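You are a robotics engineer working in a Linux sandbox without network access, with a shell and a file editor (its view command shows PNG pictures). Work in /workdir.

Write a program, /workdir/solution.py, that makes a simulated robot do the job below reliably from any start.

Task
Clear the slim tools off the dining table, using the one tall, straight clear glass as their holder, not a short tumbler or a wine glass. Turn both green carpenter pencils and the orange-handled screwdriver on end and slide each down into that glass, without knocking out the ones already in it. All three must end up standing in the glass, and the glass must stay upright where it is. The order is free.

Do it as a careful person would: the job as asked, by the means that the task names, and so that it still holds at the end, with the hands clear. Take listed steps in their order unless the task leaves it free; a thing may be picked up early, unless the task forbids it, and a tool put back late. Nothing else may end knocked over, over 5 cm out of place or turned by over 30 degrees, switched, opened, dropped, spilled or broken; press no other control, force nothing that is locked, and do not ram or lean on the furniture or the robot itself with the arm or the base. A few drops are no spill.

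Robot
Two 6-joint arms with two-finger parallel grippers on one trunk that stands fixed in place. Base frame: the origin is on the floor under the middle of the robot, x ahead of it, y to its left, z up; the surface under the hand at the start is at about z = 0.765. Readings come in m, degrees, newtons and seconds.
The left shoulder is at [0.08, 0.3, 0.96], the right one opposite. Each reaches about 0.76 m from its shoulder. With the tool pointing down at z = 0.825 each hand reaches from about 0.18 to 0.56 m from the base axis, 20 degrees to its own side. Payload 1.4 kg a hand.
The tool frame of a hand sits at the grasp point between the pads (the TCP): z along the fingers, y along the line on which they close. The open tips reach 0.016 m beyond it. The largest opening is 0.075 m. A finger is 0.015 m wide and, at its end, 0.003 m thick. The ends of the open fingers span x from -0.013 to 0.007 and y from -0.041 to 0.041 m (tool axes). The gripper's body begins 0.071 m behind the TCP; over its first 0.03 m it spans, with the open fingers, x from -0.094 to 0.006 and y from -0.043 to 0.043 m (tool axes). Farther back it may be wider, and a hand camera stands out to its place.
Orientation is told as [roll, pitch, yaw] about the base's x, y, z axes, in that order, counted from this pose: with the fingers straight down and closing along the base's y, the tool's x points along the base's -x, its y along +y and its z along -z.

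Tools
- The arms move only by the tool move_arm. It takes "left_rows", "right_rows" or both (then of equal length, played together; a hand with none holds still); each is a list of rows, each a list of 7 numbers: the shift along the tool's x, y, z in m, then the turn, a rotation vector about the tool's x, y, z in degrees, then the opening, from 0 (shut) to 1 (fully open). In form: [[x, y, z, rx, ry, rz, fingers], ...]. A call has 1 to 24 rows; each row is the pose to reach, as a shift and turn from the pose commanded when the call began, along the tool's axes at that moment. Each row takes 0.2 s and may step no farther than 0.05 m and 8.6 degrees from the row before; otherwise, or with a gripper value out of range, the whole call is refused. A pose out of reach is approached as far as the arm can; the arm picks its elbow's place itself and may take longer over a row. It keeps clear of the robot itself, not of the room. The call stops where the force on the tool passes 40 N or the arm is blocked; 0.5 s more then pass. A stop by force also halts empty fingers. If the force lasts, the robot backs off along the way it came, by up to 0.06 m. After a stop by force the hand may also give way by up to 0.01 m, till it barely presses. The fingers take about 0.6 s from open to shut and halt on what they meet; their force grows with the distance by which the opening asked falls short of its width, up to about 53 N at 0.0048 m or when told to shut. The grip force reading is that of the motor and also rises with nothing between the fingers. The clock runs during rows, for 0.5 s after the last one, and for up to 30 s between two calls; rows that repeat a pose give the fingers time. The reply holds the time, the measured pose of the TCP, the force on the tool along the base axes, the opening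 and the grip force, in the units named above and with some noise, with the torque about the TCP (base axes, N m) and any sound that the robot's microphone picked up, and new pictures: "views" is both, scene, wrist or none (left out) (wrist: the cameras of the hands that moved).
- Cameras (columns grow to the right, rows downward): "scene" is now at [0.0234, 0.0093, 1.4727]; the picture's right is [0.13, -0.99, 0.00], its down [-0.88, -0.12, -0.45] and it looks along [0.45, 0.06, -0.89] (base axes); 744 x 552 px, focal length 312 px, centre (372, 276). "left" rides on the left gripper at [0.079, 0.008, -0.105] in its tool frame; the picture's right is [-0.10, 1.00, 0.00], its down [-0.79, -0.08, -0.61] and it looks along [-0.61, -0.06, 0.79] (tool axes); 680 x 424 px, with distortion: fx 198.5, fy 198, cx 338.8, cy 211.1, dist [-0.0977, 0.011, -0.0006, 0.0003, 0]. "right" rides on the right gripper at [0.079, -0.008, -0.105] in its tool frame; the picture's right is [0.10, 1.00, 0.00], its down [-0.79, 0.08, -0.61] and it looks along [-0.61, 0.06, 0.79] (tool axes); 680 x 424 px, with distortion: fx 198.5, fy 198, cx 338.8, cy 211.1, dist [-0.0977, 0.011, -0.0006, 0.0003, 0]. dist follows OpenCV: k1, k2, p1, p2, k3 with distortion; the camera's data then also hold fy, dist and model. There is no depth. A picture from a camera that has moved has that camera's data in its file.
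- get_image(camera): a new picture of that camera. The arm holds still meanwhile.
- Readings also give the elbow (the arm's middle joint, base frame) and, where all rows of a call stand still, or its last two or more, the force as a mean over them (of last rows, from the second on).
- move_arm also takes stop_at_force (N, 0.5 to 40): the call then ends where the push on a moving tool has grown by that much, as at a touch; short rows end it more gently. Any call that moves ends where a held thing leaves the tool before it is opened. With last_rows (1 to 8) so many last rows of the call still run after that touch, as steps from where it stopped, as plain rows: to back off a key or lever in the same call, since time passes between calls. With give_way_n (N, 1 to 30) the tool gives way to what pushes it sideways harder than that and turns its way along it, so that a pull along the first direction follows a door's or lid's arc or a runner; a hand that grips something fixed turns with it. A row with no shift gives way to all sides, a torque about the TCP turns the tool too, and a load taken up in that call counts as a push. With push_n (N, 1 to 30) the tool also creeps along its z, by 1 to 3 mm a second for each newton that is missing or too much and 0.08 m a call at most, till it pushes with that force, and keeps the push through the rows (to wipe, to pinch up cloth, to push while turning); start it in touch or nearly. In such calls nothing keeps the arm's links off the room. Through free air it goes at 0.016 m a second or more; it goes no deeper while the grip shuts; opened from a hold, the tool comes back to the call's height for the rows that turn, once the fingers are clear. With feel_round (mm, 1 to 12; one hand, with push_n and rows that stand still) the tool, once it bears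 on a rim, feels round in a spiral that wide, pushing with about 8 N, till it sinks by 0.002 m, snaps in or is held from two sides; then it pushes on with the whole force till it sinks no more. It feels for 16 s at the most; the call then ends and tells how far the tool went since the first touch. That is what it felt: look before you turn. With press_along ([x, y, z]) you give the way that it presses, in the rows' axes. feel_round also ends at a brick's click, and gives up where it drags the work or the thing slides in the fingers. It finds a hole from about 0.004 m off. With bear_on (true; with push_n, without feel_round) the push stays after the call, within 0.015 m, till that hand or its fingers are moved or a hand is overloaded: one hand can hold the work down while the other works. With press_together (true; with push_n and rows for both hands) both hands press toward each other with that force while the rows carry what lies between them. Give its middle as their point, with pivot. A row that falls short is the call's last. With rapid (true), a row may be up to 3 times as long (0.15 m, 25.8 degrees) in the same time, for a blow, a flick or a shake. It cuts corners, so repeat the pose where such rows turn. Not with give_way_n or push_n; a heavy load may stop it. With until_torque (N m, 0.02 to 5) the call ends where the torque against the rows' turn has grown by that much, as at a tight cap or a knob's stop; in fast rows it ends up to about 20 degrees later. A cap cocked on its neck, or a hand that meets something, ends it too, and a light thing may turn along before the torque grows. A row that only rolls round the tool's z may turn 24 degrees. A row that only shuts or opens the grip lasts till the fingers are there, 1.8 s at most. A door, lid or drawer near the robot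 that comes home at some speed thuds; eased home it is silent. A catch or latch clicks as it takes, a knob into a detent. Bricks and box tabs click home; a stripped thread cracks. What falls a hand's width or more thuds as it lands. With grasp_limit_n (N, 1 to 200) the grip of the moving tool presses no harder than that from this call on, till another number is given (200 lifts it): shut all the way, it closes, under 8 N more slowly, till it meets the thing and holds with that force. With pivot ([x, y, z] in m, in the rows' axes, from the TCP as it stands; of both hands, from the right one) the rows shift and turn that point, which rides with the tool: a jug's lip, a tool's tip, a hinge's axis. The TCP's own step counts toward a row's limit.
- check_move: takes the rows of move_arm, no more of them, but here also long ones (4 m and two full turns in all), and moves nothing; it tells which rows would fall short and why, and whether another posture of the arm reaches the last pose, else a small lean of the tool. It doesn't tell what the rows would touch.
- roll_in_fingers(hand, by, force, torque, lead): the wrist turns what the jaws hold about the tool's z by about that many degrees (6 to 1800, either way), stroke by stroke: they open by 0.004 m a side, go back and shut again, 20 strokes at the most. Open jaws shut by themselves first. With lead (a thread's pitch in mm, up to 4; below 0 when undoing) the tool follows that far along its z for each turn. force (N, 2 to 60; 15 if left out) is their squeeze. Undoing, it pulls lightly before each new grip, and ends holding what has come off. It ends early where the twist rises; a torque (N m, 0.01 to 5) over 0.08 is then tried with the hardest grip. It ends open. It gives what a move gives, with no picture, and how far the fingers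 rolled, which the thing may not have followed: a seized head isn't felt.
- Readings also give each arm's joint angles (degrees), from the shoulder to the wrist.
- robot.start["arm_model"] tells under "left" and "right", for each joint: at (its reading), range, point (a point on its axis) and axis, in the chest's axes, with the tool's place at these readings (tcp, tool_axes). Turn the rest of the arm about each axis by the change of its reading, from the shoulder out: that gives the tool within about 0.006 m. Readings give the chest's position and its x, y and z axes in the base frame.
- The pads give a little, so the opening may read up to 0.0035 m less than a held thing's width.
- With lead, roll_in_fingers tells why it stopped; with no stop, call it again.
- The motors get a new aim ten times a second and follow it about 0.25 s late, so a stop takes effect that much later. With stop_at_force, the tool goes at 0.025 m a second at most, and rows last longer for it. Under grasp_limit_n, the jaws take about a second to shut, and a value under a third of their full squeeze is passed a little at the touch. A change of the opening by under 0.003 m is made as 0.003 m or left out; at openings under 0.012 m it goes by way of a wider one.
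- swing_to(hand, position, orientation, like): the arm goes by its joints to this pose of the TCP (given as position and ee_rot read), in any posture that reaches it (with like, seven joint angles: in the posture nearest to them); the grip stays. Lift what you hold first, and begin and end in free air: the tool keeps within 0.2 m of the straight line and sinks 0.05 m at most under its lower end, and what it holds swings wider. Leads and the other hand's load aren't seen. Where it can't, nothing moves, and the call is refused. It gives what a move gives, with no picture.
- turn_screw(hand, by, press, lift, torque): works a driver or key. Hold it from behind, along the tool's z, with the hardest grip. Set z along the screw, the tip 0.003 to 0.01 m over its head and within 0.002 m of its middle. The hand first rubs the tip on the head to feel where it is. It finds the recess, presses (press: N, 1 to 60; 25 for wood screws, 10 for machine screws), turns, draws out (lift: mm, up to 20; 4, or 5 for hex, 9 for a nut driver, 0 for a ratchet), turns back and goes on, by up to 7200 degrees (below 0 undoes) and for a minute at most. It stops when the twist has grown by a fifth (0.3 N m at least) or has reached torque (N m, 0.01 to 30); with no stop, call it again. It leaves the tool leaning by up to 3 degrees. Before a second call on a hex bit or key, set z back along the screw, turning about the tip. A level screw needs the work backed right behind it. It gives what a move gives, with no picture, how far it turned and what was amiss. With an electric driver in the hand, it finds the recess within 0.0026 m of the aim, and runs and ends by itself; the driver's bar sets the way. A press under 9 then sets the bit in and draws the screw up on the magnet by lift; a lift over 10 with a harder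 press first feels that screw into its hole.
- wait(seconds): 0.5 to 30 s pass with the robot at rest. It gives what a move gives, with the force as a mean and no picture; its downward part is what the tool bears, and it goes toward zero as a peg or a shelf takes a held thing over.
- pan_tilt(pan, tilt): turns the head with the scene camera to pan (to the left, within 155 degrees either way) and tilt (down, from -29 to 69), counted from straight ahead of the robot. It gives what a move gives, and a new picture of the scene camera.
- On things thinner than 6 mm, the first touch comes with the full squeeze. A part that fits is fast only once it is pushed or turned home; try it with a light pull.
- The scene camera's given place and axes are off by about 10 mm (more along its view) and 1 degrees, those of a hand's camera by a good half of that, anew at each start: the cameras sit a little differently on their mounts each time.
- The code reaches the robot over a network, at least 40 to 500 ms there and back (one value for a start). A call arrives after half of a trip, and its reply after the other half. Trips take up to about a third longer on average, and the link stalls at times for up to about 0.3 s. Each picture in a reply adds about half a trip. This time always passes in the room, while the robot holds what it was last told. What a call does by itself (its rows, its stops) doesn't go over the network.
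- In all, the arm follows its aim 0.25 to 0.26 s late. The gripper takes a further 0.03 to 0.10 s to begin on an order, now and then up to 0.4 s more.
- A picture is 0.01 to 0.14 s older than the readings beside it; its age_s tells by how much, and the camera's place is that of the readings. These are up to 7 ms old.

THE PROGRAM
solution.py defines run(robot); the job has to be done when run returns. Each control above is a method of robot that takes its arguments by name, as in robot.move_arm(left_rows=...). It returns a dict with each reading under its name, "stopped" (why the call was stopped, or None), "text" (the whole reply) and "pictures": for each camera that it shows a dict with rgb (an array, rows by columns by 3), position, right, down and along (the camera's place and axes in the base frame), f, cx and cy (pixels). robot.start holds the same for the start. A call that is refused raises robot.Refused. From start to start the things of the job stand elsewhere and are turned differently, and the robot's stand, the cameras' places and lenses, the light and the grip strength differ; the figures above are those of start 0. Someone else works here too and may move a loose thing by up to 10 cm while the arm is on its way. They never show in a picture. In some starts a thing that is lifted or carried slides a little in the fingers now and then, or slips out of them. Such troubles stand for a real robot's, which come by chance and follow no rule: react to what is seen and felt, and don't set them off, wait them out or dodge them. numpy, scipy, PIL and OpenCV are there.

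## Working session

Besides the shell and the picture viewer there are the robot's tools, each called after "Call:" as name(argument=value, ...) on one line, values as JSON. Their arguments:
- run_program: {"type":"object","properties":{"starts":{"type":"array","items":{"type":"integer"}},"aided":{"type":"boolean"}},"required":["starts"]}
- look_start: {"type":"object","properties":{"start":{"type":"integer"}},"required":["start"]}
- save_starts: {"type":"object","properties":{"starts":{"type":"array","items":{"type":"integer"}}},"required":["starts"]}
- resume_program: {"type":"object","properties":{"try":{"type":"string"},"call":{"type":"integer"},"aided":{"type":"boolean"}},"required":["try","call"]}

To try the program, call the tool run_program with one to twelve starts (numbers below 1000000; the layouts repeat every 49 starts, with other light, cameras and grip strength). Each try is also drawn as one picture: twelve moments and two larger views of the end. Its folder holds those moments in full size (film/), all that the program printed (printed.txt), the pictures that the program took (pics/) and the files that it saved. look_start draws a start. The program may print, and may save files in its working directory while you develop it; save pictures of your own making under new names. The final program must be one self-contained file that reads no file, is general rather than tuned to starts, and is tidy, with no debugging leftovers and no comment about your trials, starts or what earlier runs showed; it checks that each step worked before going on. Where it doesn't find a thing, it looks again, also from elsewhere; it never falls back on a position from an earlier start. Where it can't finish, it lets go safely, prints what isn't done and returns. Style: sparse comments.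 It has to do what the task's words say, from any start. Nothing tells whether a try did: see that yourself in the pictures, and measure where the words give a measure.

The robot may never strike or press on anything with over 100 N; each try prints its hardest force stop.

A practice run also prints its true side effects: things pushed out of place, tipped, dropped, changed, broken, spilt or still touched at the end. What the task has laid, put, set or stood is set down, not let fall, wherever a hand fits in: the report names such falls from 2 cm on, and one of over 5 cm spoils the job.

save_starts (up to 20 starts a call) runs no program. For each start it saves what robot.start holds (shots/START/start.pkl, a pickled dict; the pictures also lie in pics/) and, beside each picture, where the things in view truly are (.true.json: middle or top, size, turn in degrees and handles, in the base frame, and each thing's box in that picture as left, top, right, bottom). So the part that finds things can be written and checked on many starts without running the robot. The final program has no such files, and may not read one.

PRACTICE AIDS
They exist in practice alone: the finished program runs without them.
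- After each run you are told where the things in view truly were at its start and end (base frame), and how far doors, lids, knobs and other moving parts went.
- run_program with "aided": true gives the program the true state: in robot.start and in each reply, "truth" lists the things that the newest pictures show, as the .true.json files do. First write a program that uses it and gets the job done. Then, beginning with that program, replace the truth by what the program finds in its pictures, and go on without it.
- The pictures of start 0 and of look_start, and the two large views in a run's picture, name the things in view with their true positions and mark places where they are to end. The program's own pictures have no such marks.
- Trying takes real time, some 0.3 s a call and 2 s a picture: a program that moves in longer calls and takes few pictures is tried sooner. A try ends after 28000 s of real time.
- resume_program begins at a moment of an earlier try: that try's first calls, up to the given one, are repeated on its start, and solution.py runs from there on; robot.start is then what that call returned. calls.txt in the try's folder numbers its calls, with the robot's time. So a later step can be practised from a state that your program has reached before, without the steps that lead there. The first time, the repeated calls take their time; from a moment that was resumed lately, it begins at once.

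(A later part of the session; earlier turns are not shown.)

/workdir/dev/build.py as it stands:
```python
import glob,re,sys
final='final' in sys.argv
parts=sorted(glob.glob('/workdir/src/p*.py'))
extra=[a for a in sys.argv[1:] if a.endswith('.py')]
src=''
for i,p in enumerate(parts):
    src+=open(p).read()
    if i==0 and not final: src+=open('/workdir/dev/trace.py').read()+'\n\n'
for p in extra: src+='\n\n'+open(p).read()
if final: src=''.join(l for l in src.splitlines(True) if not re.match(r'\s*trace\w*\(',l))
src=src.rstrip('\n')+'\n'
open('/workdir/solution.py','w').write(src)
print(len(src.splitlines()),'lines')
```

```bash
cd /workdir/runs/028_start111/pics; python3 - <<'E'
import cv2,numpy as np
ims=[]
for n in ['193_left','201_scene','202_left','209_left','238_scene','239_left']:
    im=cv2.imread(n+'.png'); im=cv2.resize(im,(620,430)); cv2.putText(im,n,(5,20),0,0.7,(0,255,255),2); ims.append(im)
cv2.imwrite('/workdir/dev/a.png',np.vstack([np.hstack(ims[:3]),np.hstack(ims[3:])]))
E
```

```text
(no output)
```

View /workdir/dev/a.png

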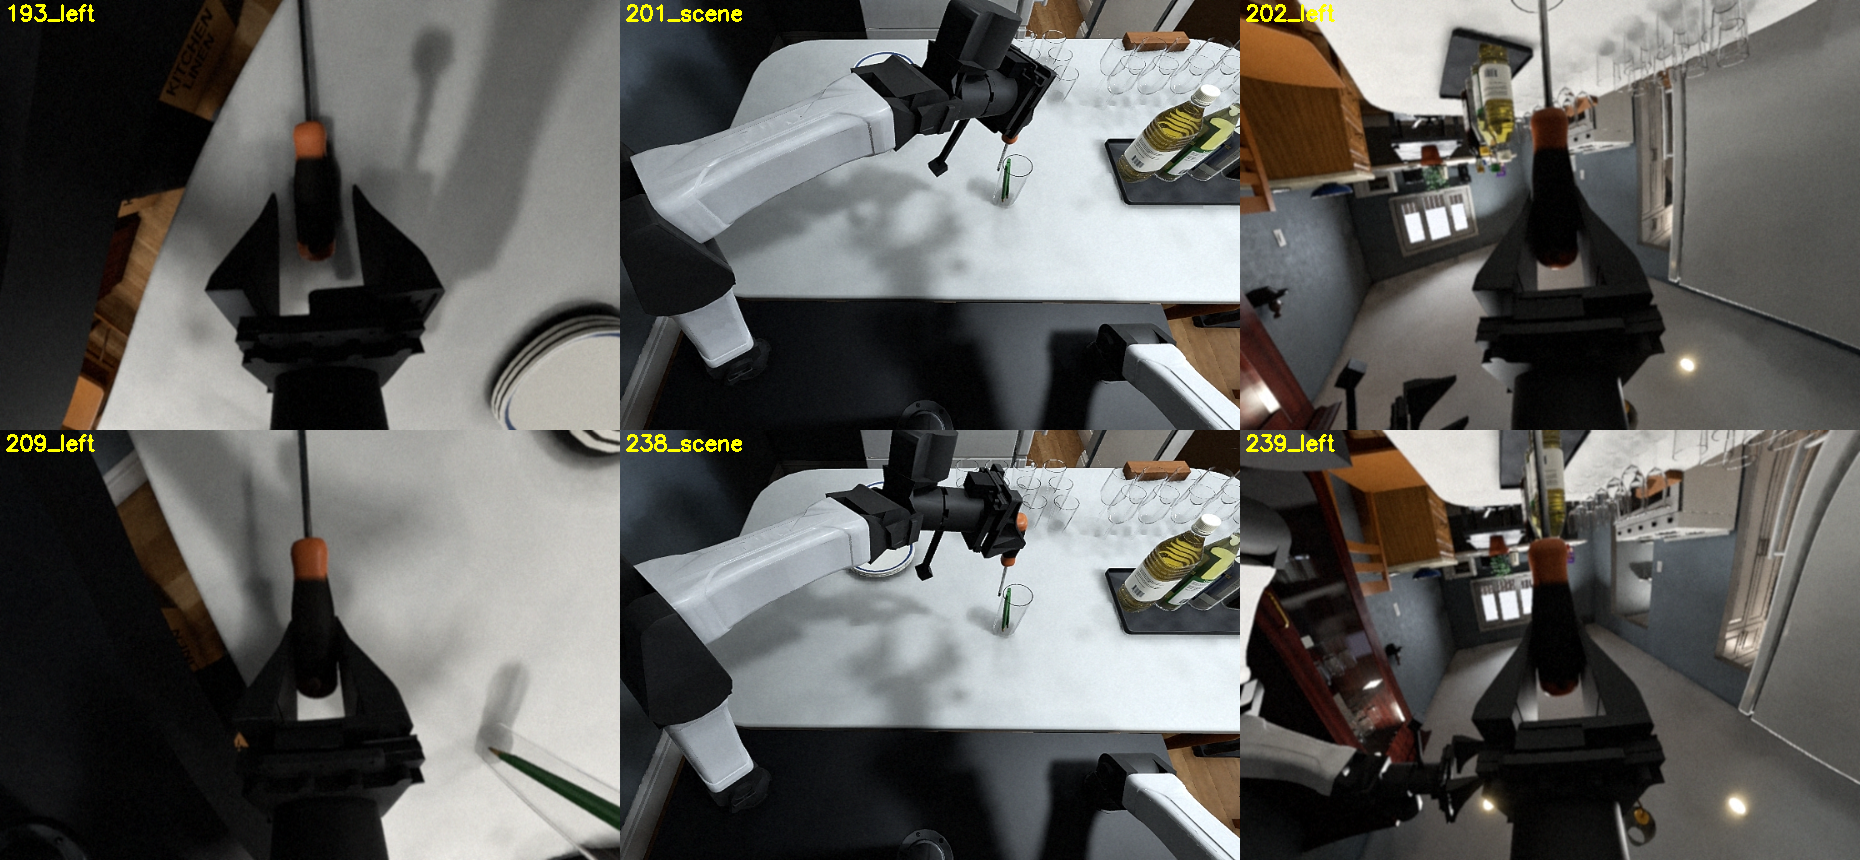

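Call:
run_program(starts=[40,41,42,43,44,45,46,47,48,1000,20017,300021])

```text
start 40: the program ran to its end; ended at 364 s after 175 calls; force stops 0; side effects: none; picture: runs/029_start40/film.png
truly, at the start (base frame, m): carpenter pencil middle [0.368, -0.321, 0.768], turned -103.0 degrees; tall glass middle [0.441, -0.063, 0.84], turned 125.0 degrees; carpenter pencil middle [0.346, -0.481, 0.768], turned 118.0 degrees; cross screwdriver middle [0.337, 0.076, 0.78], turned 83.0 degrees; vegetable oil bottle middle [0.6, -0.536, 0.905], turned 101.0 degrees; lid middle [0.6, -0.536, 1.036], turned 101.0 degrees; elderflower bottle middle [0.6, -0.624, 0.918], turned 109.0 degrees; lid middle [0.6, -0.624, 1.06], turned 109.0 degrees; blue-rimmed plate middle [0.785, 0.15, 0.786], turned 89.0 degrees; blue-rimmed plate middle [0.784, 0.15, 0.78], turned 91.0 degrees; blue-rimmed plate middle [0.784, 0.151, 0.773], turned 91.0 degrees; bottle tray middle [0.6, -0.67, 0.775], turned 90.0 degrees
truly, at the end (base frame, m): carpenter pencil middle [0.451, -0.055, 0.847], turned -147.0 degrees; tall glass middle [0.441, -0.063, 0.84], turned 125.0 degrees; carpenter pencil middle [0.435, -0.053, 0.847], turned -116.0 degrees; cross screwdriver middle [0.434, -0.062, 0.877], turned -54.0 degrees
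All three stand in the glass.

start 41: the program ran to its end; ended at 411 s after 178 calls; force stops 0; side effects: none; picture: runs/029_start41/film.png
truly, at the start (base frame, m): carpenter pencil middle [0.473, -0.243, 0.768], turned 96.0 degrees; tall glass middle [0.575, -0.171, 0.84], turned -153.0 degrees; carpenter pencil middle [0.407, -0.496, 0.768], turned -120.0 degrees; cross screwdriver middle [0.36, 0.101, 0.78], turned -81.0 degrees; vegetable oil bottle middle [0.6, -0.586, 0.905], turned 101.0 degrees; lid middle [0.6, -0.586, 1.036], turned 101.0 degrees; elderflower bottle middle [0.6, -0.674, 0.918], turned 109.0 degrees; blue-rimmed plate middle [0.785, 0.1, 0.786], turned 89.0 degrees; blue-rimmed plate middle [0.784, 0.1, 0.78], turned 91.0 degrees; blue-rimmed plate middle [0.784, 0.101, 0.773], turned 91.0 degrees
truly, at the end (base frame, m): carpenter pencil middle [0.584, -0.164, 0.847], turned -150.0 degrees; tall glass middle [0.575, -0.171, 0.84], turned -153.0 degrees; carpenter pencil middle [0.574, -0.162, 0.847], turned -120.0 degrees; cross screwdriver middle [0.566, -0.169, 0.876], turned -63.0 degrees
All three stand in the glass.

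start 42: the program ran to its end; ended at 364 s after 123 calls; force stops 0; side effects: none; picture: runs/029_start42/film.png
truly, at the start (base frame, m): carpenter pencil middle [0.215, -0.35, 0.768], turned -27.0 degrees; tall glass middle [0.301, -0.188, 0.84], turned -39.0 degrees; carpenter pencil middle [0.087, -0.51, 0.768], turned -3.0 degrees; cross screwdriver middle [0.474, -0.158, 0.78], turned -79.0 degrees; blue-rimmed plate middle [0.697, -0.414, 0.786], turned 44.0 degrees; blue-rimmed plate middle [0.696, -0.413, 0.78], turned 46.0 degrees; blue-rimmed plate middle [0.697, -0.413, 0.773], turned 46.0 degrees; tumbler middle [0.602, -0.687, 0.813], turned 46.0 degrees
truly, at the end (base frame, m): carpenter pencil middle [0.158, -0.398, 0.768], turned -32.0 degrees; tall glass middle [0.301, -0.188, 0.84], turned -39.0 degrees; carpenter pencil middle [0.087, -0.51, 0.768], turned -3.0 degrees; cross screwdriver middle [0.3, -0.198, 0.877], turned 46.0 degrees
Setback: no grip on the pencil is within reach
Setback: the pencil is no longer where it was
Setback: the pencil is no longer where it was
Setback: the pencil is no longer where it was
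Setback: the pencil is no longer where it was
Not done: 2 pencil not in the glass

start 43: the program ran to its end; ended at 556 s after 242 calls; force stops 0; side effects: none; picture: runs/029_start43/film.png
truly, at the start (base frame, m): carpenter pencil middle [0.451, -0.358, 0.768], turned 179.0 degrees; tall glass middle [0.597, -0.172, 0.84], turned 138.0 degrees; carpenter pencil middle [0.432, -0.427, 0.768], turned 172.0 degrees; cross screwdriver middle [0.467, 0.02, 0.78], turned -1.0 degrees; vegetable oil bottle middle [0.6, -0.536, 0.905], turned 101.0 degrees; lid middle [0.6, -0.536, 1.036], turned 101.0 degrees; elderflower bottle middle [0.6, -0.624, 0.918], turned 109.0 degrees; lid middle [0.6, -0.624, 1.06], turned 109.0 degrees; blue-rimmed plate middle [0.785, 0.15, 0.786], turned 89.0 degrees; blue-rimmed plate middle [0.784, 0.15, 0.78], turned 91.0 degrees; blue-rimmed plate middle [0.784, 0.151, 0.773], turned 91.0 degrees; bottle tray middle [0.6, -0.67, 0.775], turned 90.0 degrees
truly, at the end (base frame, m): carpenter pencil middle [0.604, -0.163, 0.847], turned -115.0 degrees; tall glass middle [0.597, -0.172, 0.84], turned 138.0 degrees; carpenter pencil middle [0.604, -0.176, 0.847], turned -161.0 degrees; cross screwdriver middle [0.586, -0.18, 0.878], turned 115.0 degrees
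Setback: the pencil is no longer where it was
All three stand in the glass.

start 44: the program ran to its end; ended at 487 s after 209 calls; force stops 0; side effects: none; picture: runs/029_start44/film.png
truly, at the start (base frame, m): carpenter pencil middle [0.426, -0.093, 0.768], turned -23.0 degrees; tall glass middle [0.475, 0.075, 0.84], turned 123.0 degrees; carpenter pencil middle [0.348, -0.199, 0.768], turned 75.0 degrees; cross screwdriver middle [0.572, 0.21, 0.78], turned 24.0 degrees; vegetable oil bottle middle [0.328, -0.45, 0.905], turned 56.0 degrees; elderflower bottle middle [0.266, -0.512, 0.918], turned 64.0 degrees; bottle tray middle [0.233, -0.544, 0.775], turned 45.0 degrees; wine glass middle [0.51, -0.605, 0.852], turned 48.0 degrees; condiment bottle middle [0.204, -0.574, 0.885], turned 40.0 degrees; wine glass middle [0.451, -0.662, 0.852], turned 47.0 degrees; tumbler middle [0.647, -0.562, 0.813], turned 51.0 degrees; tumbler middle [0.715, -0.502, 0.813], turned 51.0 degrees; wine glass middle [0.569, -0.664, 0.852], turned 49.0 degrees; tumbler middle [0.779, -0.434, 0.813], turned 47.0 degrees; balsamic bottle middle [0.141, -0.636, 0.913], turned 35.0 degrees; wine glass middle [0.512, -0.722, 0.852], turned 44.0 degrees
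truly, at the end (base frame, m): carpenter pencil middle [0.476, 0.08, 0.846], turned -151.0 degrees; tall glass middle [0.475, 0.075, 0.84], turned 123.0 degrees; carpenter pencil middle [0.478, 0.087, 0.847], turned 73.0 degrees; cross screwdriver middle [0.464, 0.076, 0.877], turned -76.0 degrees; lid middle [0.328, -0.45, 1.036], turned 56.0 degrees; lid middle [0.266, -0.512, 1.06], turned 64.0 degrees
All three stand in the glass.

start 45: the program ran to its end; ended at 498 s after 210 calls; force stops 0; side effects: none; picture: runs/029_start45/film.png
truly, at the start (base frame, m): carpenter pencil middle [0.43, -0.318, 0.768], turned 36.0 degrees; tall glass middle [0.485, -0.073, 0.84], turned -82.0 degrees; carpenter pencil middle [0.268, -0.445, 0.768], turned -86.0 degrees; cross screwdriver middle [0.352, 0.161, 0.78], turned -107.0 degrees; vegetable oil bottle middle [0.55, -0.586, 0.905], turned 101.0 degrees; lid middle [0.55, -0.586, 1.036], turned 101.0 degrees; elderflower bottle middle [0.55, -0.674, 0.918], turned 109.0 degrees; blue-rimmed plate middle [0.735, 0.1, 0.786], turned 89.0 degrees; blue-rimmed plate middle [0.734, 0.1, 0.78], turned 91.0 degrees; blue-rimmed plate middle [0.734, 0.101, 0.773], turned 91.0 degrees; lid middle [0.55, -0.674, 1.06], turned 109.0 degrees
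truly, at the end (base frame, m): carpenter pencil middle [0.493, -0.073, 0.847], turned -120.0 degrees; tall glass middle [0.485, -0.073, 0.84], turned -82.0 degrees; carpenter pencil middle [0.488, -0.064, 0.847], turned -122.0 degrees; cross screwdriver middle [0.482, -0.081, 0.879], turned 145.0 degrees
Not done: 1 pencil not in the glass

start 46: the program ran to its end; ended at 706 s after 278 calls; force stops 0; side effects: none; picture: runs/029_start46/film.png
truly, at the start (base frame, m): carpenter pencil middle [0.688, -0.053, 0.768], turned 55.0 degrees; tall glass middle [0.53, 0.034, 0.84], turned -102.0 degrees; carpenter pencil middle [0.729, -0.262, 0.768], turned 156.0 degrees; cross screwdriver middle [0.315, 0.319, 0.78], turned 3.0 degrees; blue-rimmed plate middle [0.661, 0.449, 0.786], turned 134.0 degrees; blue-rimmed plate middle [0.66, 0.449, 0.78], turned 136.0 degrees; blue-rimmed plate middle [0.66, 0.449, 0.773], turned 136.0 degrees
truly, at the end (base frame, m): carpenter pencil middle [0.535, 0.024, 0.847], turned 111.0 degrees; tall glass middle [0.53, 0.034, 0.84], turned -102.0 degrees; carpenter pencil middle [0.543, 0.035, 0.847], turned 113.0 degrees; cross screwdriver middle [0.527, 0.037, 0.879], turned 110.0 degrees
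All three stand in the glass.

start 47: the program ran to its end; ended at 521 s after 223 calls; force stops 0; side effects: none; picture: runs/029_start47/film.png
truly, at the start (base frame, m): carpenter pencil middle [0.502, -0.3, 0.768], turned -67.0 degrees; tall glass middle [0.406, -0.187, 0.84], turned 132.0 degrees; carpenter pencil middle [0.444, -0.45, 0.768], turned 76.0 degrees; cross screwdriver middle [0.536, 0.052, 0.78], turned 75.0 degrees; vegetable oil bottle middle [0.6, -0.536, 0.905], turned 101.0 degrees; lid middle [0.6, -0.536, 1.036], turned 101.0 degrees; elderflower bottle middle [0.6, -0.624, 0.918], turned 109.0 degrees; lid middle [0.6, -0.624, 1.06], turned 109.0 degrees; blue-rimmed plate middle [0.785, 0.15, 0.786], turned 89.0 degrees; blue-rimmed plate middle [0.784, 0.15, 0.78], turned 91.0 degrees; bottle tray middle [0.6, -0.67, 0.775], turned 90.0 degrees; blue-rimmed plate middle [0.784, 0.151, 0.773], turned 91.0 degrees
truly, at the end (base frame, m): carpenter pencil middle [0.411, -0.185, 0.847], turned -149.0 degrees; tall glass middle [0.406, -0.187, 0.84], turned 132.0 degrees; carpenter pencil middle [0.413, -0.178, 0.847], turned -124.0 degrees; cross screwdriver middle [0.399, -0.187, 0.876], turned -47.0 degrees
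Setback: the pencil is no longer where it was
All three stand in the glass.

start 48: the program ran to its end; ended at 701 s after 300 calls; force stops 0; side effects: none; picture: runs/029_start48/film.png
truly, at the start (base frame, m): carpenter pencil middle [0.321, -0.123, 0.768], turned 20.0 degrees; tall glass middle [0.422, 0.181, 0.84], turned -83.0 degrees; carpenter pencil middle [0.326, -0.244, 0.768], turned -174.0 degrees; cross screwdriver middle [0.513, 0.368, 0.78], turned 144.0 degrees; vegetable oil bottle middle [0.6, -0.586, 0.905], turned 101.0 degrees; elderflower bottle middle [0.6, -0.674, 0.918], turned 109.0 degrees; blue-rimmed plate middle [0.785, 0.1, 0.786], turned 89.0 degrees; blue-rimmed plate middle [0.784, 0.1, 0.78], turned 91.0 degrees
truly, at the end (base frame, m): carpenter pencil middle [0.432, 0.167, 0.848], turned 127.0 degrees; tall glass middle [0.422, 0.181, 0.84], turned -83.0 degrees; carpenter pencil middle [0.421, 0.193, 0.847], turned -85.0 degrees; cross screwdriver middle [0.426, 0.186, 0.878], turned -166.0 degrees
Setback: the right arm was stopped: stopped in row 1 (right hand): the held thing left the tool; the commanded pose is now the measured one
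Setback: no grip on the pencil is within reach
Setback: no grip on the pencil is within reach
Setback: no grip on the pencil is within reach
Setback: no grip on the pencil is within reach
Setback: no grip on the pencil is within reach
Setback: the left arm was stopped: stopped in row 5 (left hand): the held thing left the tool; the commanded pose is now the measured one
Not done: 1 pencil not in the glass

start 1000: the program ran to its end; ended at 434 s after 199 calls; force stops 0; side effects: none; picture: runs/029_start1000/film.png
truly, at the start (base frame, m): carpenter pencil middle [0.516, -0.239, 0.768], turned 120.0 degrees; tall glass middle [0.486, -0.085, 0.84], turned -154.0 degrees; carpenter pencil middle [0.38, -0.511, 0.768], turned -169.0 degrees; cross screwdriver middle [0.31, 0.048, 0.78], turned 69.0 degrees; vegetable oil bottle middle [0.6, -0.586, 0.905], turned 101.0 degrees; lid middle [0.6, -0.586, 1.036], turned 101.0 degrees; elderflower bottle middle [0.6, -0.674, 0.918], turned 109.0 degrees; blue-rimmed plate middle [0.785, 0.1, 0.786], turned 89.0 degrees; blue-rimmed plate middle [0.784, 0.1, 0.78], turned 91.0 degrees
truly, at the end (base frame, m): carpenter pencil middle [0.49, -0.074, 0.847], turned -83.0 degrees; tall glass middle [0.486, -0.085, 0.84], turned -154.0 degrees; carpenter pencil middle [0.497, -0.085, 0.847], turned -126.0 degrees; cross screwdriver middle [0.482, -0.089, 0.879], turned -142.0 degrees
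Setback: the pencil is no longer where it was
All three stand in the glass.

start 20017: the program ran to its end; ended at 590 s after 277 calls; force stops 0; side effects: none; picture: runs/029_start20017/film.png
truly, at the start (base frame, m): carpenter pencil middle [0.482, -0.232, 0.768], turned 170.0 degrees; tall glass middle [0.502, -0.021, 0.84], turned 13.0 degrees; carpenter pencil middle [0.34, -0.415, 0.768], turned 63.0 degrees; cross screwdriver middle [0.53, 0.186, 0.78], turned -137.0 degrees; vegetable oil bottle middle [0.6, -0.536, 0.905], turned 101.0 degrees; lid middle [0.6, -0.536, 1.036], turned 101.0 degrees; elderflower bottle middle [0.6, -0.624, 0.918], turned 109.0 degrees; lid middle [0.6, -0.624, 1.06], turned 109.0 degrees; blue-rimmed plate middle [0.785, 0.15, 0.786], turned 89.0 degrees; blue-rimmed plate middle [0.784, 0.15, 0.78], turned 91.0 degrees; blue-rimmed plate middle [0.784, 0.151, 0.773], turned 91.0 degrees; bottle tray middle [0.6, -0.67, 0.775], turned 90.0 degrees
truly, at the end (base frame, m): carpenter pencil middle [0.511, -0.019, 0.847], turned -127.0 degrees; tall glass middle [0.502, -0.021, 0.84], turned 13.0 degrees; carpenter pencil middle [0.509, -0.01, 0.847], turned -100.0 degrees; cross screwdriver middle [0.507, -0.027, 0.879], turned 157.0 degrees
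Setback: the right arm was stopped: stopped in row 5 (right hand): the held thing left the tool; the commanded pose is now the measured one
Setback: the pencil is no longer where it was
All three stand in the glass.

start 300021: the program ran to its end; ended at 570 s after 251 calls; force stops 0; side effects: none; picture: runs/029_start300021/film.png
truly, at the start (base frame, m): carpenter pencil middle [0.451, -0.358, 0.768], turned 179.0 degrees; tall glass middle [0.597, -0.172, 0.84], turned 138.0 degrees; carpenter pencil middle [0.432, -0.427, 0.768], turned 172.0 degrees; cross screwdriver middle [0.467, 0.02, 0.78], turned -1.0 degrees; vegetable oil bottle middle [0.6, -0.536, 0.905], turned 101.0 degrees; lid middle [0.6, -0.536, 1.036], turned 101.0 degrees; elderflower bottle middle [0.6, -0.624, 0.918], turned 109.0 degrees; lid middle [0.6, -0.624, 1.06], turned 109.0 degrees; blue-rimmed plate middle [0.785, 0.15, 0.786], turned 89.0 degrees; blue-rimmed plate middle [0.784, 0.15, 0.78], turned 91.0 degrees; blue-rimmed plate middle [0.784, 0.151, 0.773], turned 91.0 degrees; bottle tray middle [0.6, -0.67, 0.775], turned 90.0 degrees
truly, at the end (base frame, m): tall glass middle [0.597, -0.172, 0.84], turned 138.0 degrees; cross screwdriver middle [0.586, -0.173, 0.879], turned -94.0 degrees
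Setback: the pencil is no longer where it was
All three stand in the glass.
```

View /workdir/runs/029_start42/film.png

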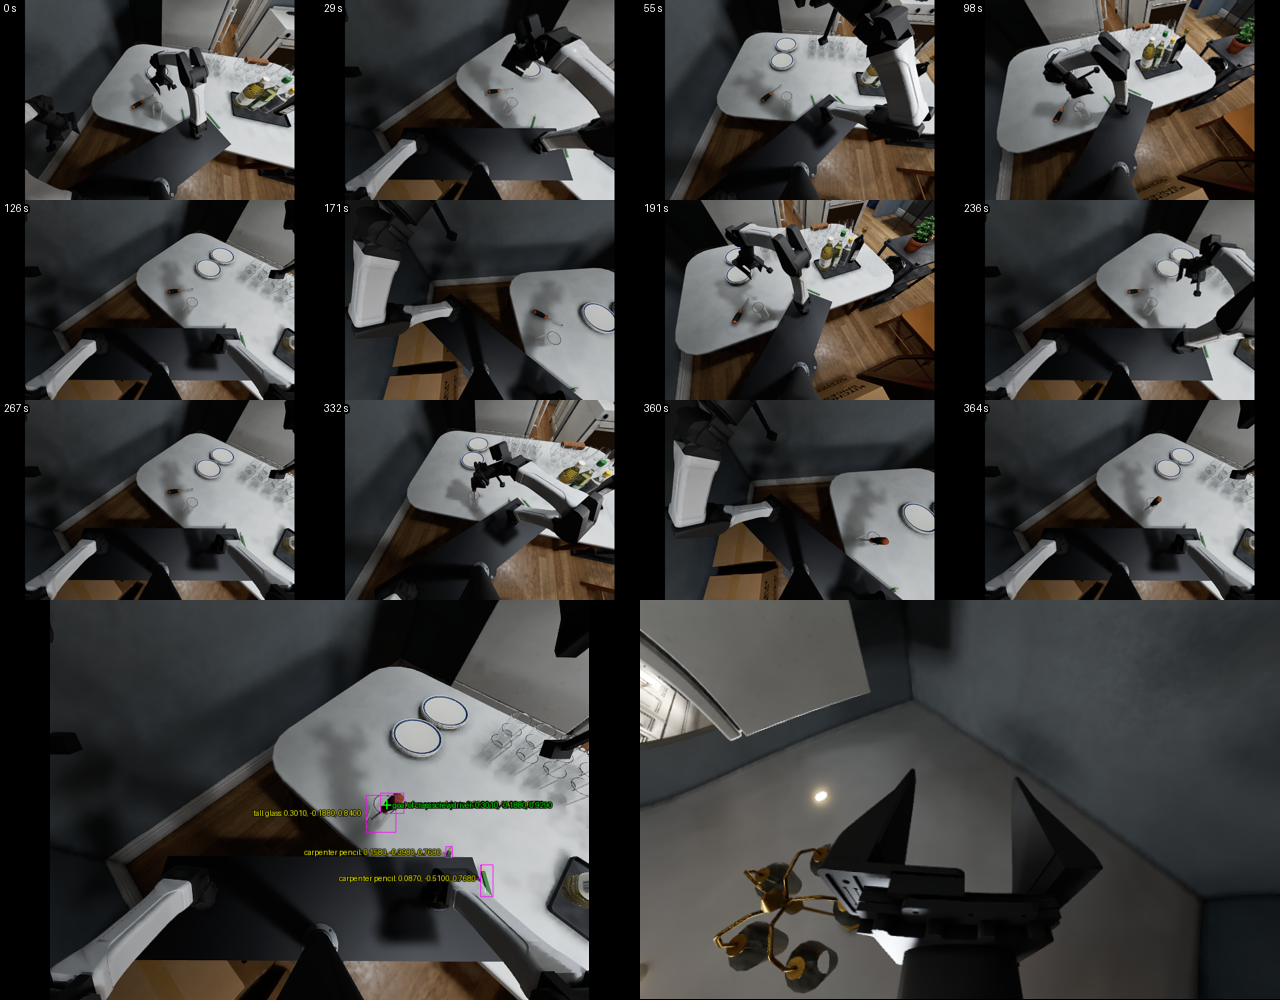

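```bash
cd /workdir; cp solution.py dev/final_029.py; cat runs/029_start42/calls.txt | tr '\n' ';' | cut -c1-3000; echo; ls runs/029_start42/pics | grep png | tr '\n' ' '; cat dev/trace.py
```

```text
1 5.5 s move_arm;2 10.7 s move_arm;3 12.7 s pan_tilt;4 14.9 s pan_tilt;5 16.8 s pan_tilt;6 29.0 s move_arm;7 33.4 s move_arm;8 36.1 s wait;9 36.2 s get_image;10 46.4 s move_arm;11 50.9 s move_arm;12 52.5 s pan_tilt;13 54.7 s pan_tilt;14 56.5 s pan_tilt;15 71.4 s move_arm;16 75.8 s move_arm;17 78.5 s wait;18 78.6 s get_image;19 86.6 s move_arm;20 88.5 s pan_tilt;21 91.5 s wait;22 91.6 s get_image;23 97.7 s move_arm;24 101.7 s move_arm;25 104.4 s wait;26 104.5 s get_image;27 106.2 s move_arm;28 108.9 s wait;29 109.0 s get_image;30 109.4 s get_image;31 111.0 s move_arm;32 115.9 s move_arm;33 119.5 s move_arm;34 121.9 s pan_tilt;35 124.1 s pan_tilt;36 125.9 s pan_tilt;37 141.5 s move_arm;38 143.4 s pan_tilt;39 146.4 s wait;40 146.5 s get_image;41 156.5 s move_arm;42 159.2 s wait;43 159.3 s get_image;44 159.8 s get_image;45 165.2 s move_arm;46 168.9 s move_arm;47 171.3 s pan_tilt;48 173.6 s pan_tilt;49 175.3 s pan_tilt;50 188.8 s move_arm;51 190.7 s pan_tilt;52 193.7 s wait;53 193.9 s get_image;54 203.3 s move_arm;55 206.0 s wait;56 206.1 s get_image;57 206.5 s get_image;58 211.9 s move_arm;59 215.5 s move_arm;60 217.9 s pan_tilt;61 220.1 s pan_tilt;62 222.0 s pan_tilt;63 235.9 s move_arm;64 237.8 s pan_tilt;65 240.8 s wait;66 241.0 s get_image;67 249.5 s move_arm;68 252.2 s wait;69 252.3 s get_image;70 252.7 s get_image;71 257.4 s move_arm;72 260.9 s move_arm;73 263.2 s pan_tilt;74 265.5 s pan_tilt;75 267.3 s pan_tilt;76 280.2 s move_arm;77 280.3 s get_image;78 283.3 s wait;79 283.4 s get_image;80 288.5 s move_arm;81 291.1 s wait;82 291.3 s get_image;83 293.0 s move_arm;84 295.7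 s wait;85 295.8 s get_image;86 297.3 s move_arm;87 298.6 s move_arm;88 300.2 s move_arm;89 301.9 s move_arm;90 308.2 s move_arm;91 310.9 s wait;92 312.4 s pan_tilt;93 312.7 s get_image;94 317.3 s move_arm;95 319.9 s wait;96 320.1 s get_image;97 320.4 s get_image;98 322.8 s move_arm;99 324.0 s move_arm;100 325.3 s move_arm;101 326.5 s move_arm;102 327.8 s move_arm;103 329.1 s move_arm;104 331.7 s wait;105 331.8 s get_image;106 332.2 s get_image;107 334.6 s move_arm;108 335.8 s move_arm;109 337.1 s move_arm;110 338.3 s move_arm;111 339.6 s move_arm;112 340.6 s move_arm;113 341.9 s move_arm;114 343.1 s move_arm;115 344.2 s move_arm;116 345.7 s move_arm;117 346.9 s move_arm;118 348.4 s move_arm;119 351.4 s move_arm;120 357.6 s move_arm;121 359.6 s pan_tilt;122 361.8 s pan_tilt;123 363.6 s pan_tilt;

000_left.png 000_right.png 000_scene.png 005_scene.png 006_scene.png 007_scene.png 013_right.png 017_scene.png 018_scene.png 019_scene.png 025_right.png 028_scene.png 030_right.png 036_right.png 039_right.png 040_scene.png 045_scene.png 046_scene.png 047_scene.png 050_scene.png 052_right.png 056_right.png 057_scene.png 061_scene.png 062_scene.png 063_scene.png 066_scene.png 068_right.png 072_right.png 073_scene.png 076_scene.png 077_scene.png 078_scene.png 081_scene.png 083_right.png 087_right.png 088_scene.png 091_scene.png 092_scene.png 093_scene.png 095_scene.png 097_right.png 100_right.png 104_right.png 111_scene.png 112_right.png 115_scene.png 116_right.png 124_scene.png 125_right.png 141_scene.png 142_scene.png 143_scene.png import pickle as _pickle, time as _time
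_T = dict(log=open("log.txt", "w"), truth=None, time=0.0, calls=0, t0=_time.process_time())
np.set_printoptions(precision=4, suppress=True, linewidth=200)
def trace(*a):
    print(f"[{_T['calls']:3d} {_T['time']:6.1f}]", *[round(float(x), 4) if isinstance(x, (float, np.floating)) else x for x in a], file=_T["log"], flush=True)
def trace_note(reply):
    _T["time"] = reply.get("time", _T["time"]); _T["calls"] += 1
    if "truth" in reply: _T["truth"] = reply["truth"]
    with open("replies.pkl", "ab") as f:
        _pickle.dump({k: (v if k != "pictures" else {c: {a: b for a, b in d.items() if a != "rgb"} for c, d in v.items()}) for k, v in reply.items()}, f)
def trace_reply(arm, reply, aim):
    trace_note(reply)
    q = joints(arm.hand, reply); p = forward(arm.hand, q)[0]
    trace("   move", arm.hand[0], p.round(3), "lag", ((p - forward(arm.hand, aim)[0]) * 1000).round(1), "q", np.degrees(q).round(0), "w", reply[arm.hand + "_width"], "F", reply[arm.hand + "_force"], reply["stopped"] or "", ("SOUND " + str(reply.get("sound"))) if reply.get("sound") else "")
def trace_true(name):
    out = []
    for t in _T["truth"] or []:
        if name in t["name"]: out.append(t)
    return out
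def _true_line(t, kind):
    import math
    y, p = math.radians(t["yaw"]), math.radians(t.get("tilt", 0) or 0)
    return np.array(t["centre"]), np.array([math.cos(y), math.sin(y), 0])
def trace_belief(job, what, seen):
    out = []
    for tool in job.tools:
        butt, way = tool.line(job.belief); mid = butt + way * tool.shape.length / 2
        ts = trace_true(tool.kind)
        if ts:
            t = min(ts, key=lambda t: np.linalg.norm(np.array(t["centre"]) - mid)); c, w = _true_line(t, tool.kind)
            out.append(f"{tool.name}: {((mid - c)[:2] * 1000).round(0)} {np.degrees(np.arctan2(np.cross(w, way)[2], w @ way)):.0f}d")
        else: out.append(f"{tool.name}: at {mid[:2].round(3)}")
    if job.room.glass is not None:
        ts = trace_true("tall glass")
        out.append(f"glass {((job.belief['glass'] - ts[0]['centre'][:2]) * 1000).round(0)}" if ts else f"glass at {job.belief['glass'].round(3)}")
    trace("  look", what, seen, "|", " | ".join(out))
def trace_hold(job):
    arm, kind = job.carried[:2]
    hold = job.hold(); p, R = job.pose(arm); mid = p + R @ hold.point(hold.shape.length / 2); way = R @ hold.way
    ts = trace_true(kind); s = ""
    if ts:
        t = min(ts, key=lambda t: np.linalg.norm(np.array(t["centre"]) - mid))
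        s = f"mid err {((mid - t['centre']) * 1000).round(0)} true tilt {t.get('tilt')} yaw {t['yaw']} mine tilt {np.degrees(np.arcsin(abs(way[2]))):.0f} yaw {np.degrees(np.arctan2(way[1], way[0])):.0f}"
    g = trace_true("tall glass")
    trace("   hold", (hold.state * [1000, 1000, 1000, 57.3, 57.3]).round(1), s, *((g[0]["centre"], g[0].get("tilt")) if g else ()))
def trace_room(job):
    r = job.room
    img = np.zeros(r.inland.shape + (3,), np.uint8); img[r.inland > 0] = 110; img[~r.seen] //= 2
    for (f, _), c in zip(r.prisms[::-1], ((255, 200, 0), (0, 255, 255), (0, 0, 255))): img[f == 0] = c
    for a, b, _ in r.rods.values():
        cv2.line(img, *[tuple(((p[:2] - r.CORNER) / r.CELL)[::-1].astype(int).tolist()) for p in (a, b)], (0, 255, 0), 2)
    if r.glass is not None: cv2.circle(img, tuple(((r.glass[:2] - r.CORNER) / r.CELL)[::-1].astype(int).tolist()), 6, (255, 255, 255), 1)
    cv2.imwrite(f"room_{_T['calls']:03d}.png", img[::-1, ::-1])
```

```bash
cd /workdir; python3 dev/build.py; cat dev/lg.sh; cat dev/t10.py; cat dev/rec.py | head -40; cat dev/x33.py | head -60
```

```text
1775 lines
#!/bin/bash
# lg.sh run pattern from to
awk -v a=${3:-0} -v b=${4:-9999} '{n=substr($0,2,3)+0; if (n>=a && n<=b) print}' /workdir/runs/$1/log.txt | grep -E "$2" | sed -E 's/np\.(float64|True_|False_)\(?/\1/g; s/float64//g; s/  +/ /g; s/array//g' | cut -c1-${W:-170}
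import os,sys; os.chdir('/tmp'); sys.path.insert(0,'/workdir'); sys.path.insert(0,'/workdir/dev')
from common import *
import solution as S, time, types
S._T['log']=open(os.devnull,'w')
for s in ([int(a) for a in sys.argv[1:]] or range(40)):
    st=start(s); th=truth(s)
    job=S.Job(types.SimpleNamespace(start=st)); r=job.room
    tall=np.zeros(r.cells.shape[:2],bool)
    for t in th:
        if 'bottle' in t['name']: tall|=r.disc(t['centre'],0.05)
    r.prisms=[(r.distances(tall),1.08)]; r.inland=np.ones(tall.shape); r.free=np.minimum(r.distances(tall),r.cells[...,0]-0.17)
    job.belief.reset('glass',[t for t in th if t['name']=='tall glass'][0]['centre'][:2],0.01); r.glass=np.zeros(3)
    for t in th:
        for k in S.SHAPES:
            if k in t['name']:
                tool=S.Tool(k,f'{k}{len(job.tools)}'); w=S.level(np.radians(t['yaw'])); mid=t['centre']+w*(np.mean(tool.shape.marks)-tool.shape.length/2)
                job.belief.reset(tool.name,[mid[0],mid[1],np.radians(t['yaw'])],0.01); job.tools.append(tool)
    job.refresh(); out=[]; t0=time.time()
    for tool in sorted(job.tools,key=lambda t:t.kind):
        p=job.planner.plan(tool,*tool.line(job.belief))
        out.append(f"{tool.kind[0]} {p.cost:4.1f} "+(f"{p.hand[0]} {p.grip.at:.3f} {p.grip.side:+d} {p.grip.tilt:3.0f} {p.grip.lean} {p.grip.skew} {'RELAY' if p.target else '     '}" if p.hand else '-'))
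    print(s,' | '.join(out),f'{time.time()-t0:.1f}s')
from shadow import *
import time
for a in sys.argv[1:]:
    for d in sorted(glob.glob('/workdir/runs/%s*'%a)):
        t=time.time(); r=os.path.basename(d)
        try: print(r,len(record(r)),round(time.time()-t),flush=True)
        except Exception as e: print(r,'failed',repr(e),flush=True)
from shadow import *
out=play(sys.argv[1],log=(int(sys.argv[2]),int(sys.argv[3])),upto=int(sys.argv[3]))
```

Call:
run_program(starts=[42,45,48,91], aided=true)

```text
start 42: the program ran to its end; ended at 318 s after 133 calls; force stops 0; side effects: none; picture: runs/030_start42/film.png
truly, at the start (base frame, m): carpenter pencil middle [0.215, -0.35, 0.768], turned -27.0 degrees; tall glass middle [0.301, -0.188, 0.84], turned -39.0 degrees; carpenter pencil middle [0.087, -0.51, 0.768], turned -3.0 degrees; cross screwdriver middle [0.474, -0.158, 0.78], turned -79.0 degrees; blue-rimmed plate middle [0.697, -0.414, 0.786], turned 44.0 degrees; blue-rimmed plate middle [0.696, -0.413, 0.78], turned 46.0 degrees; blue-rimmed plate middle [0.697, -0.413, 0.773], turned 46.0 degrees; tumbler middle [0.602, -0.687, 0.813], turned 46.0 degrees
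truly, at the end (base frame, m): carpenter pencil middle [0.313, -0.181, 0.847], turned 84.0 degrees; tall glass middle [0.301, -0.188, 0.84], turned -39.0 degrees; carpenter pencil middle [0.087, -0.51, 0.768], turned -3.0 degrees; cross screwdriver middle [0.302, -0.2, 0.879], turned 170.0 degrees
Setback: no grip on the pencil is within reach
Not done: 1 pencil not in the glass

start 45: the program ran to its end; ended at 474 s after 203 calls; force stops 0; side effects: none; picture: runs/030_start45/film.png
truly, at the start (base frame, m): carpenter pencil middle [0.43, -0.318, 0.768], turned 36.0 degrees; tall glass middle [0.485, -0.073, 0.84], turned -82.0 degrees; carpenter pencil middle [0.268, -0.445, 0.768], turned -86.0 degrees; cross screwdriver middle [0.352, 0.161, 0.78], turned -107.0 degrees; vegetable oil bottle middle [0.55, -0.586, 0.905], turned 101.0 degrees; lid middle [0.55, -0.586, 1.036], turned 101.0 degrees; elderflower bottle middle [0.55, -0.674, 0.918], turned 109.0 degrees; blue-rimmed plate middle [0.735, 0.1, 0.786], turned 89.0 degrees; blue-rimmed plate middle [0.734, 0.1, 0.78], turned 91.0 degrees; blue-rimmed plate middle [0.734, 0.101, 0.773], turned 91.0 degrees; lid middle [0.55, -0.674, 1.06], turned 109.0 degrees
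truly, at the end (base frame, m): carpenter pencil middle [0.492, -0.076, 0.847], turned -116.0 degrees; tall glass middle [0.485, -0.073, 0.84], turned -82.0 degrees; carpenter pencil middle [0.489, -0.064, 0.847], turned -112.0 degrees; cross screwdriver middle [0.481, -0.081, 0.879], turned 146.0 degrees
All three stand in the glass.

start 48: the program ran to its end; ended at 530 s after 240 calls; force stops 0; side effects: none; picture: runs/030_start48/film.png
truly, at the start (base frame, m): carpenter pencil middle [0.321, -0.123, 0.768], turned 20.0 degrees; tall glass middle [0.422, 0.181, 0.84], turned -83.0 degrees; carpenter pencil middle [0.326, -0.244, 0.768], turned -174.0 degrees; cross screwdriver middle [0.513, 0.368, 0.78], turned 144.0 degrees; vegetable oil bottle middle [0.6, -0.586, 0.905], turned 101.0 degrees; elderflower bottle middle [0.6, -0.674, 0.918], turned 109.0 degrees; blue-rimmed plate middle [0.785, 0.1, 0.786], turned 89.0 degrees; blue-rimmed plate middle [0.784, 0.1, 0.78], turned 91.0 degrees
truly, at the end (base frame, m): carpenter pencil middle [0.425, 0.166, 0.848], turned 92.0 degrees; tall glass middle [0.422, 0.181, 0.84], turned -83.0 degrees; carpenter pencil middle [0.421, 0.193, 0.847], turned -68.0 degrees; cross screwdriver middle [0.425, 0.188, 0.878], turned -167.0 degrees
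All three stand in the glass.

start 91: the program ran to its end; ended at 323 s after 125 calls; force stops 0; side effects: none; picture: runs/030_start91/film.png
truly, at the start (base frame, m): carpenter pencil middle [0.215, -0.35, 0.768], turned -27.0 degrees; tall glass middle [0.301, -0.188, 0.84], turned -39.0 degrees; carpenter pencil middle [0.087, -0.51, 0.768], turned -3.0 degrees; cross screwdriver middle [0.474, -0.158, 0.78], turned -79.0 degrees; blue-rimmed plate middle [0.697, -0.414, 0.786], turned 44.0 degrees; blue-rimmed plate middle [0.696, -0.413, 0.78], turned 46.0 degrees; blue-rimmed plate middle [0.697, -0.413, 0.773], turned 46.0 degrees; tumbler middle [0.602, -0.687, 0.813], turned 46.0 degrees
truly, at the end (base frame, m): carpenter pencil middle [0.156, -0.303, 0.768], turned -27.0 degrees; tall glass middle [0.301, -0.188, 0.84], turned -39.0 degrees; carpenter pencil middle [0.087, -0.51, 0.768], turned -3.0 degrees; cross screwdriver middle [0.302, -0.196, 0.876], turned 48.0 degrees
Setback: no grip on the pencil is within reach
Setback: the pencil is no longer where it was
Setback: the pencil is no longer where it was
Setback: the pencil is no longer where it was
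Setback: the pencil is no longer where it was
Not done: 2 pencil not in the glass
```

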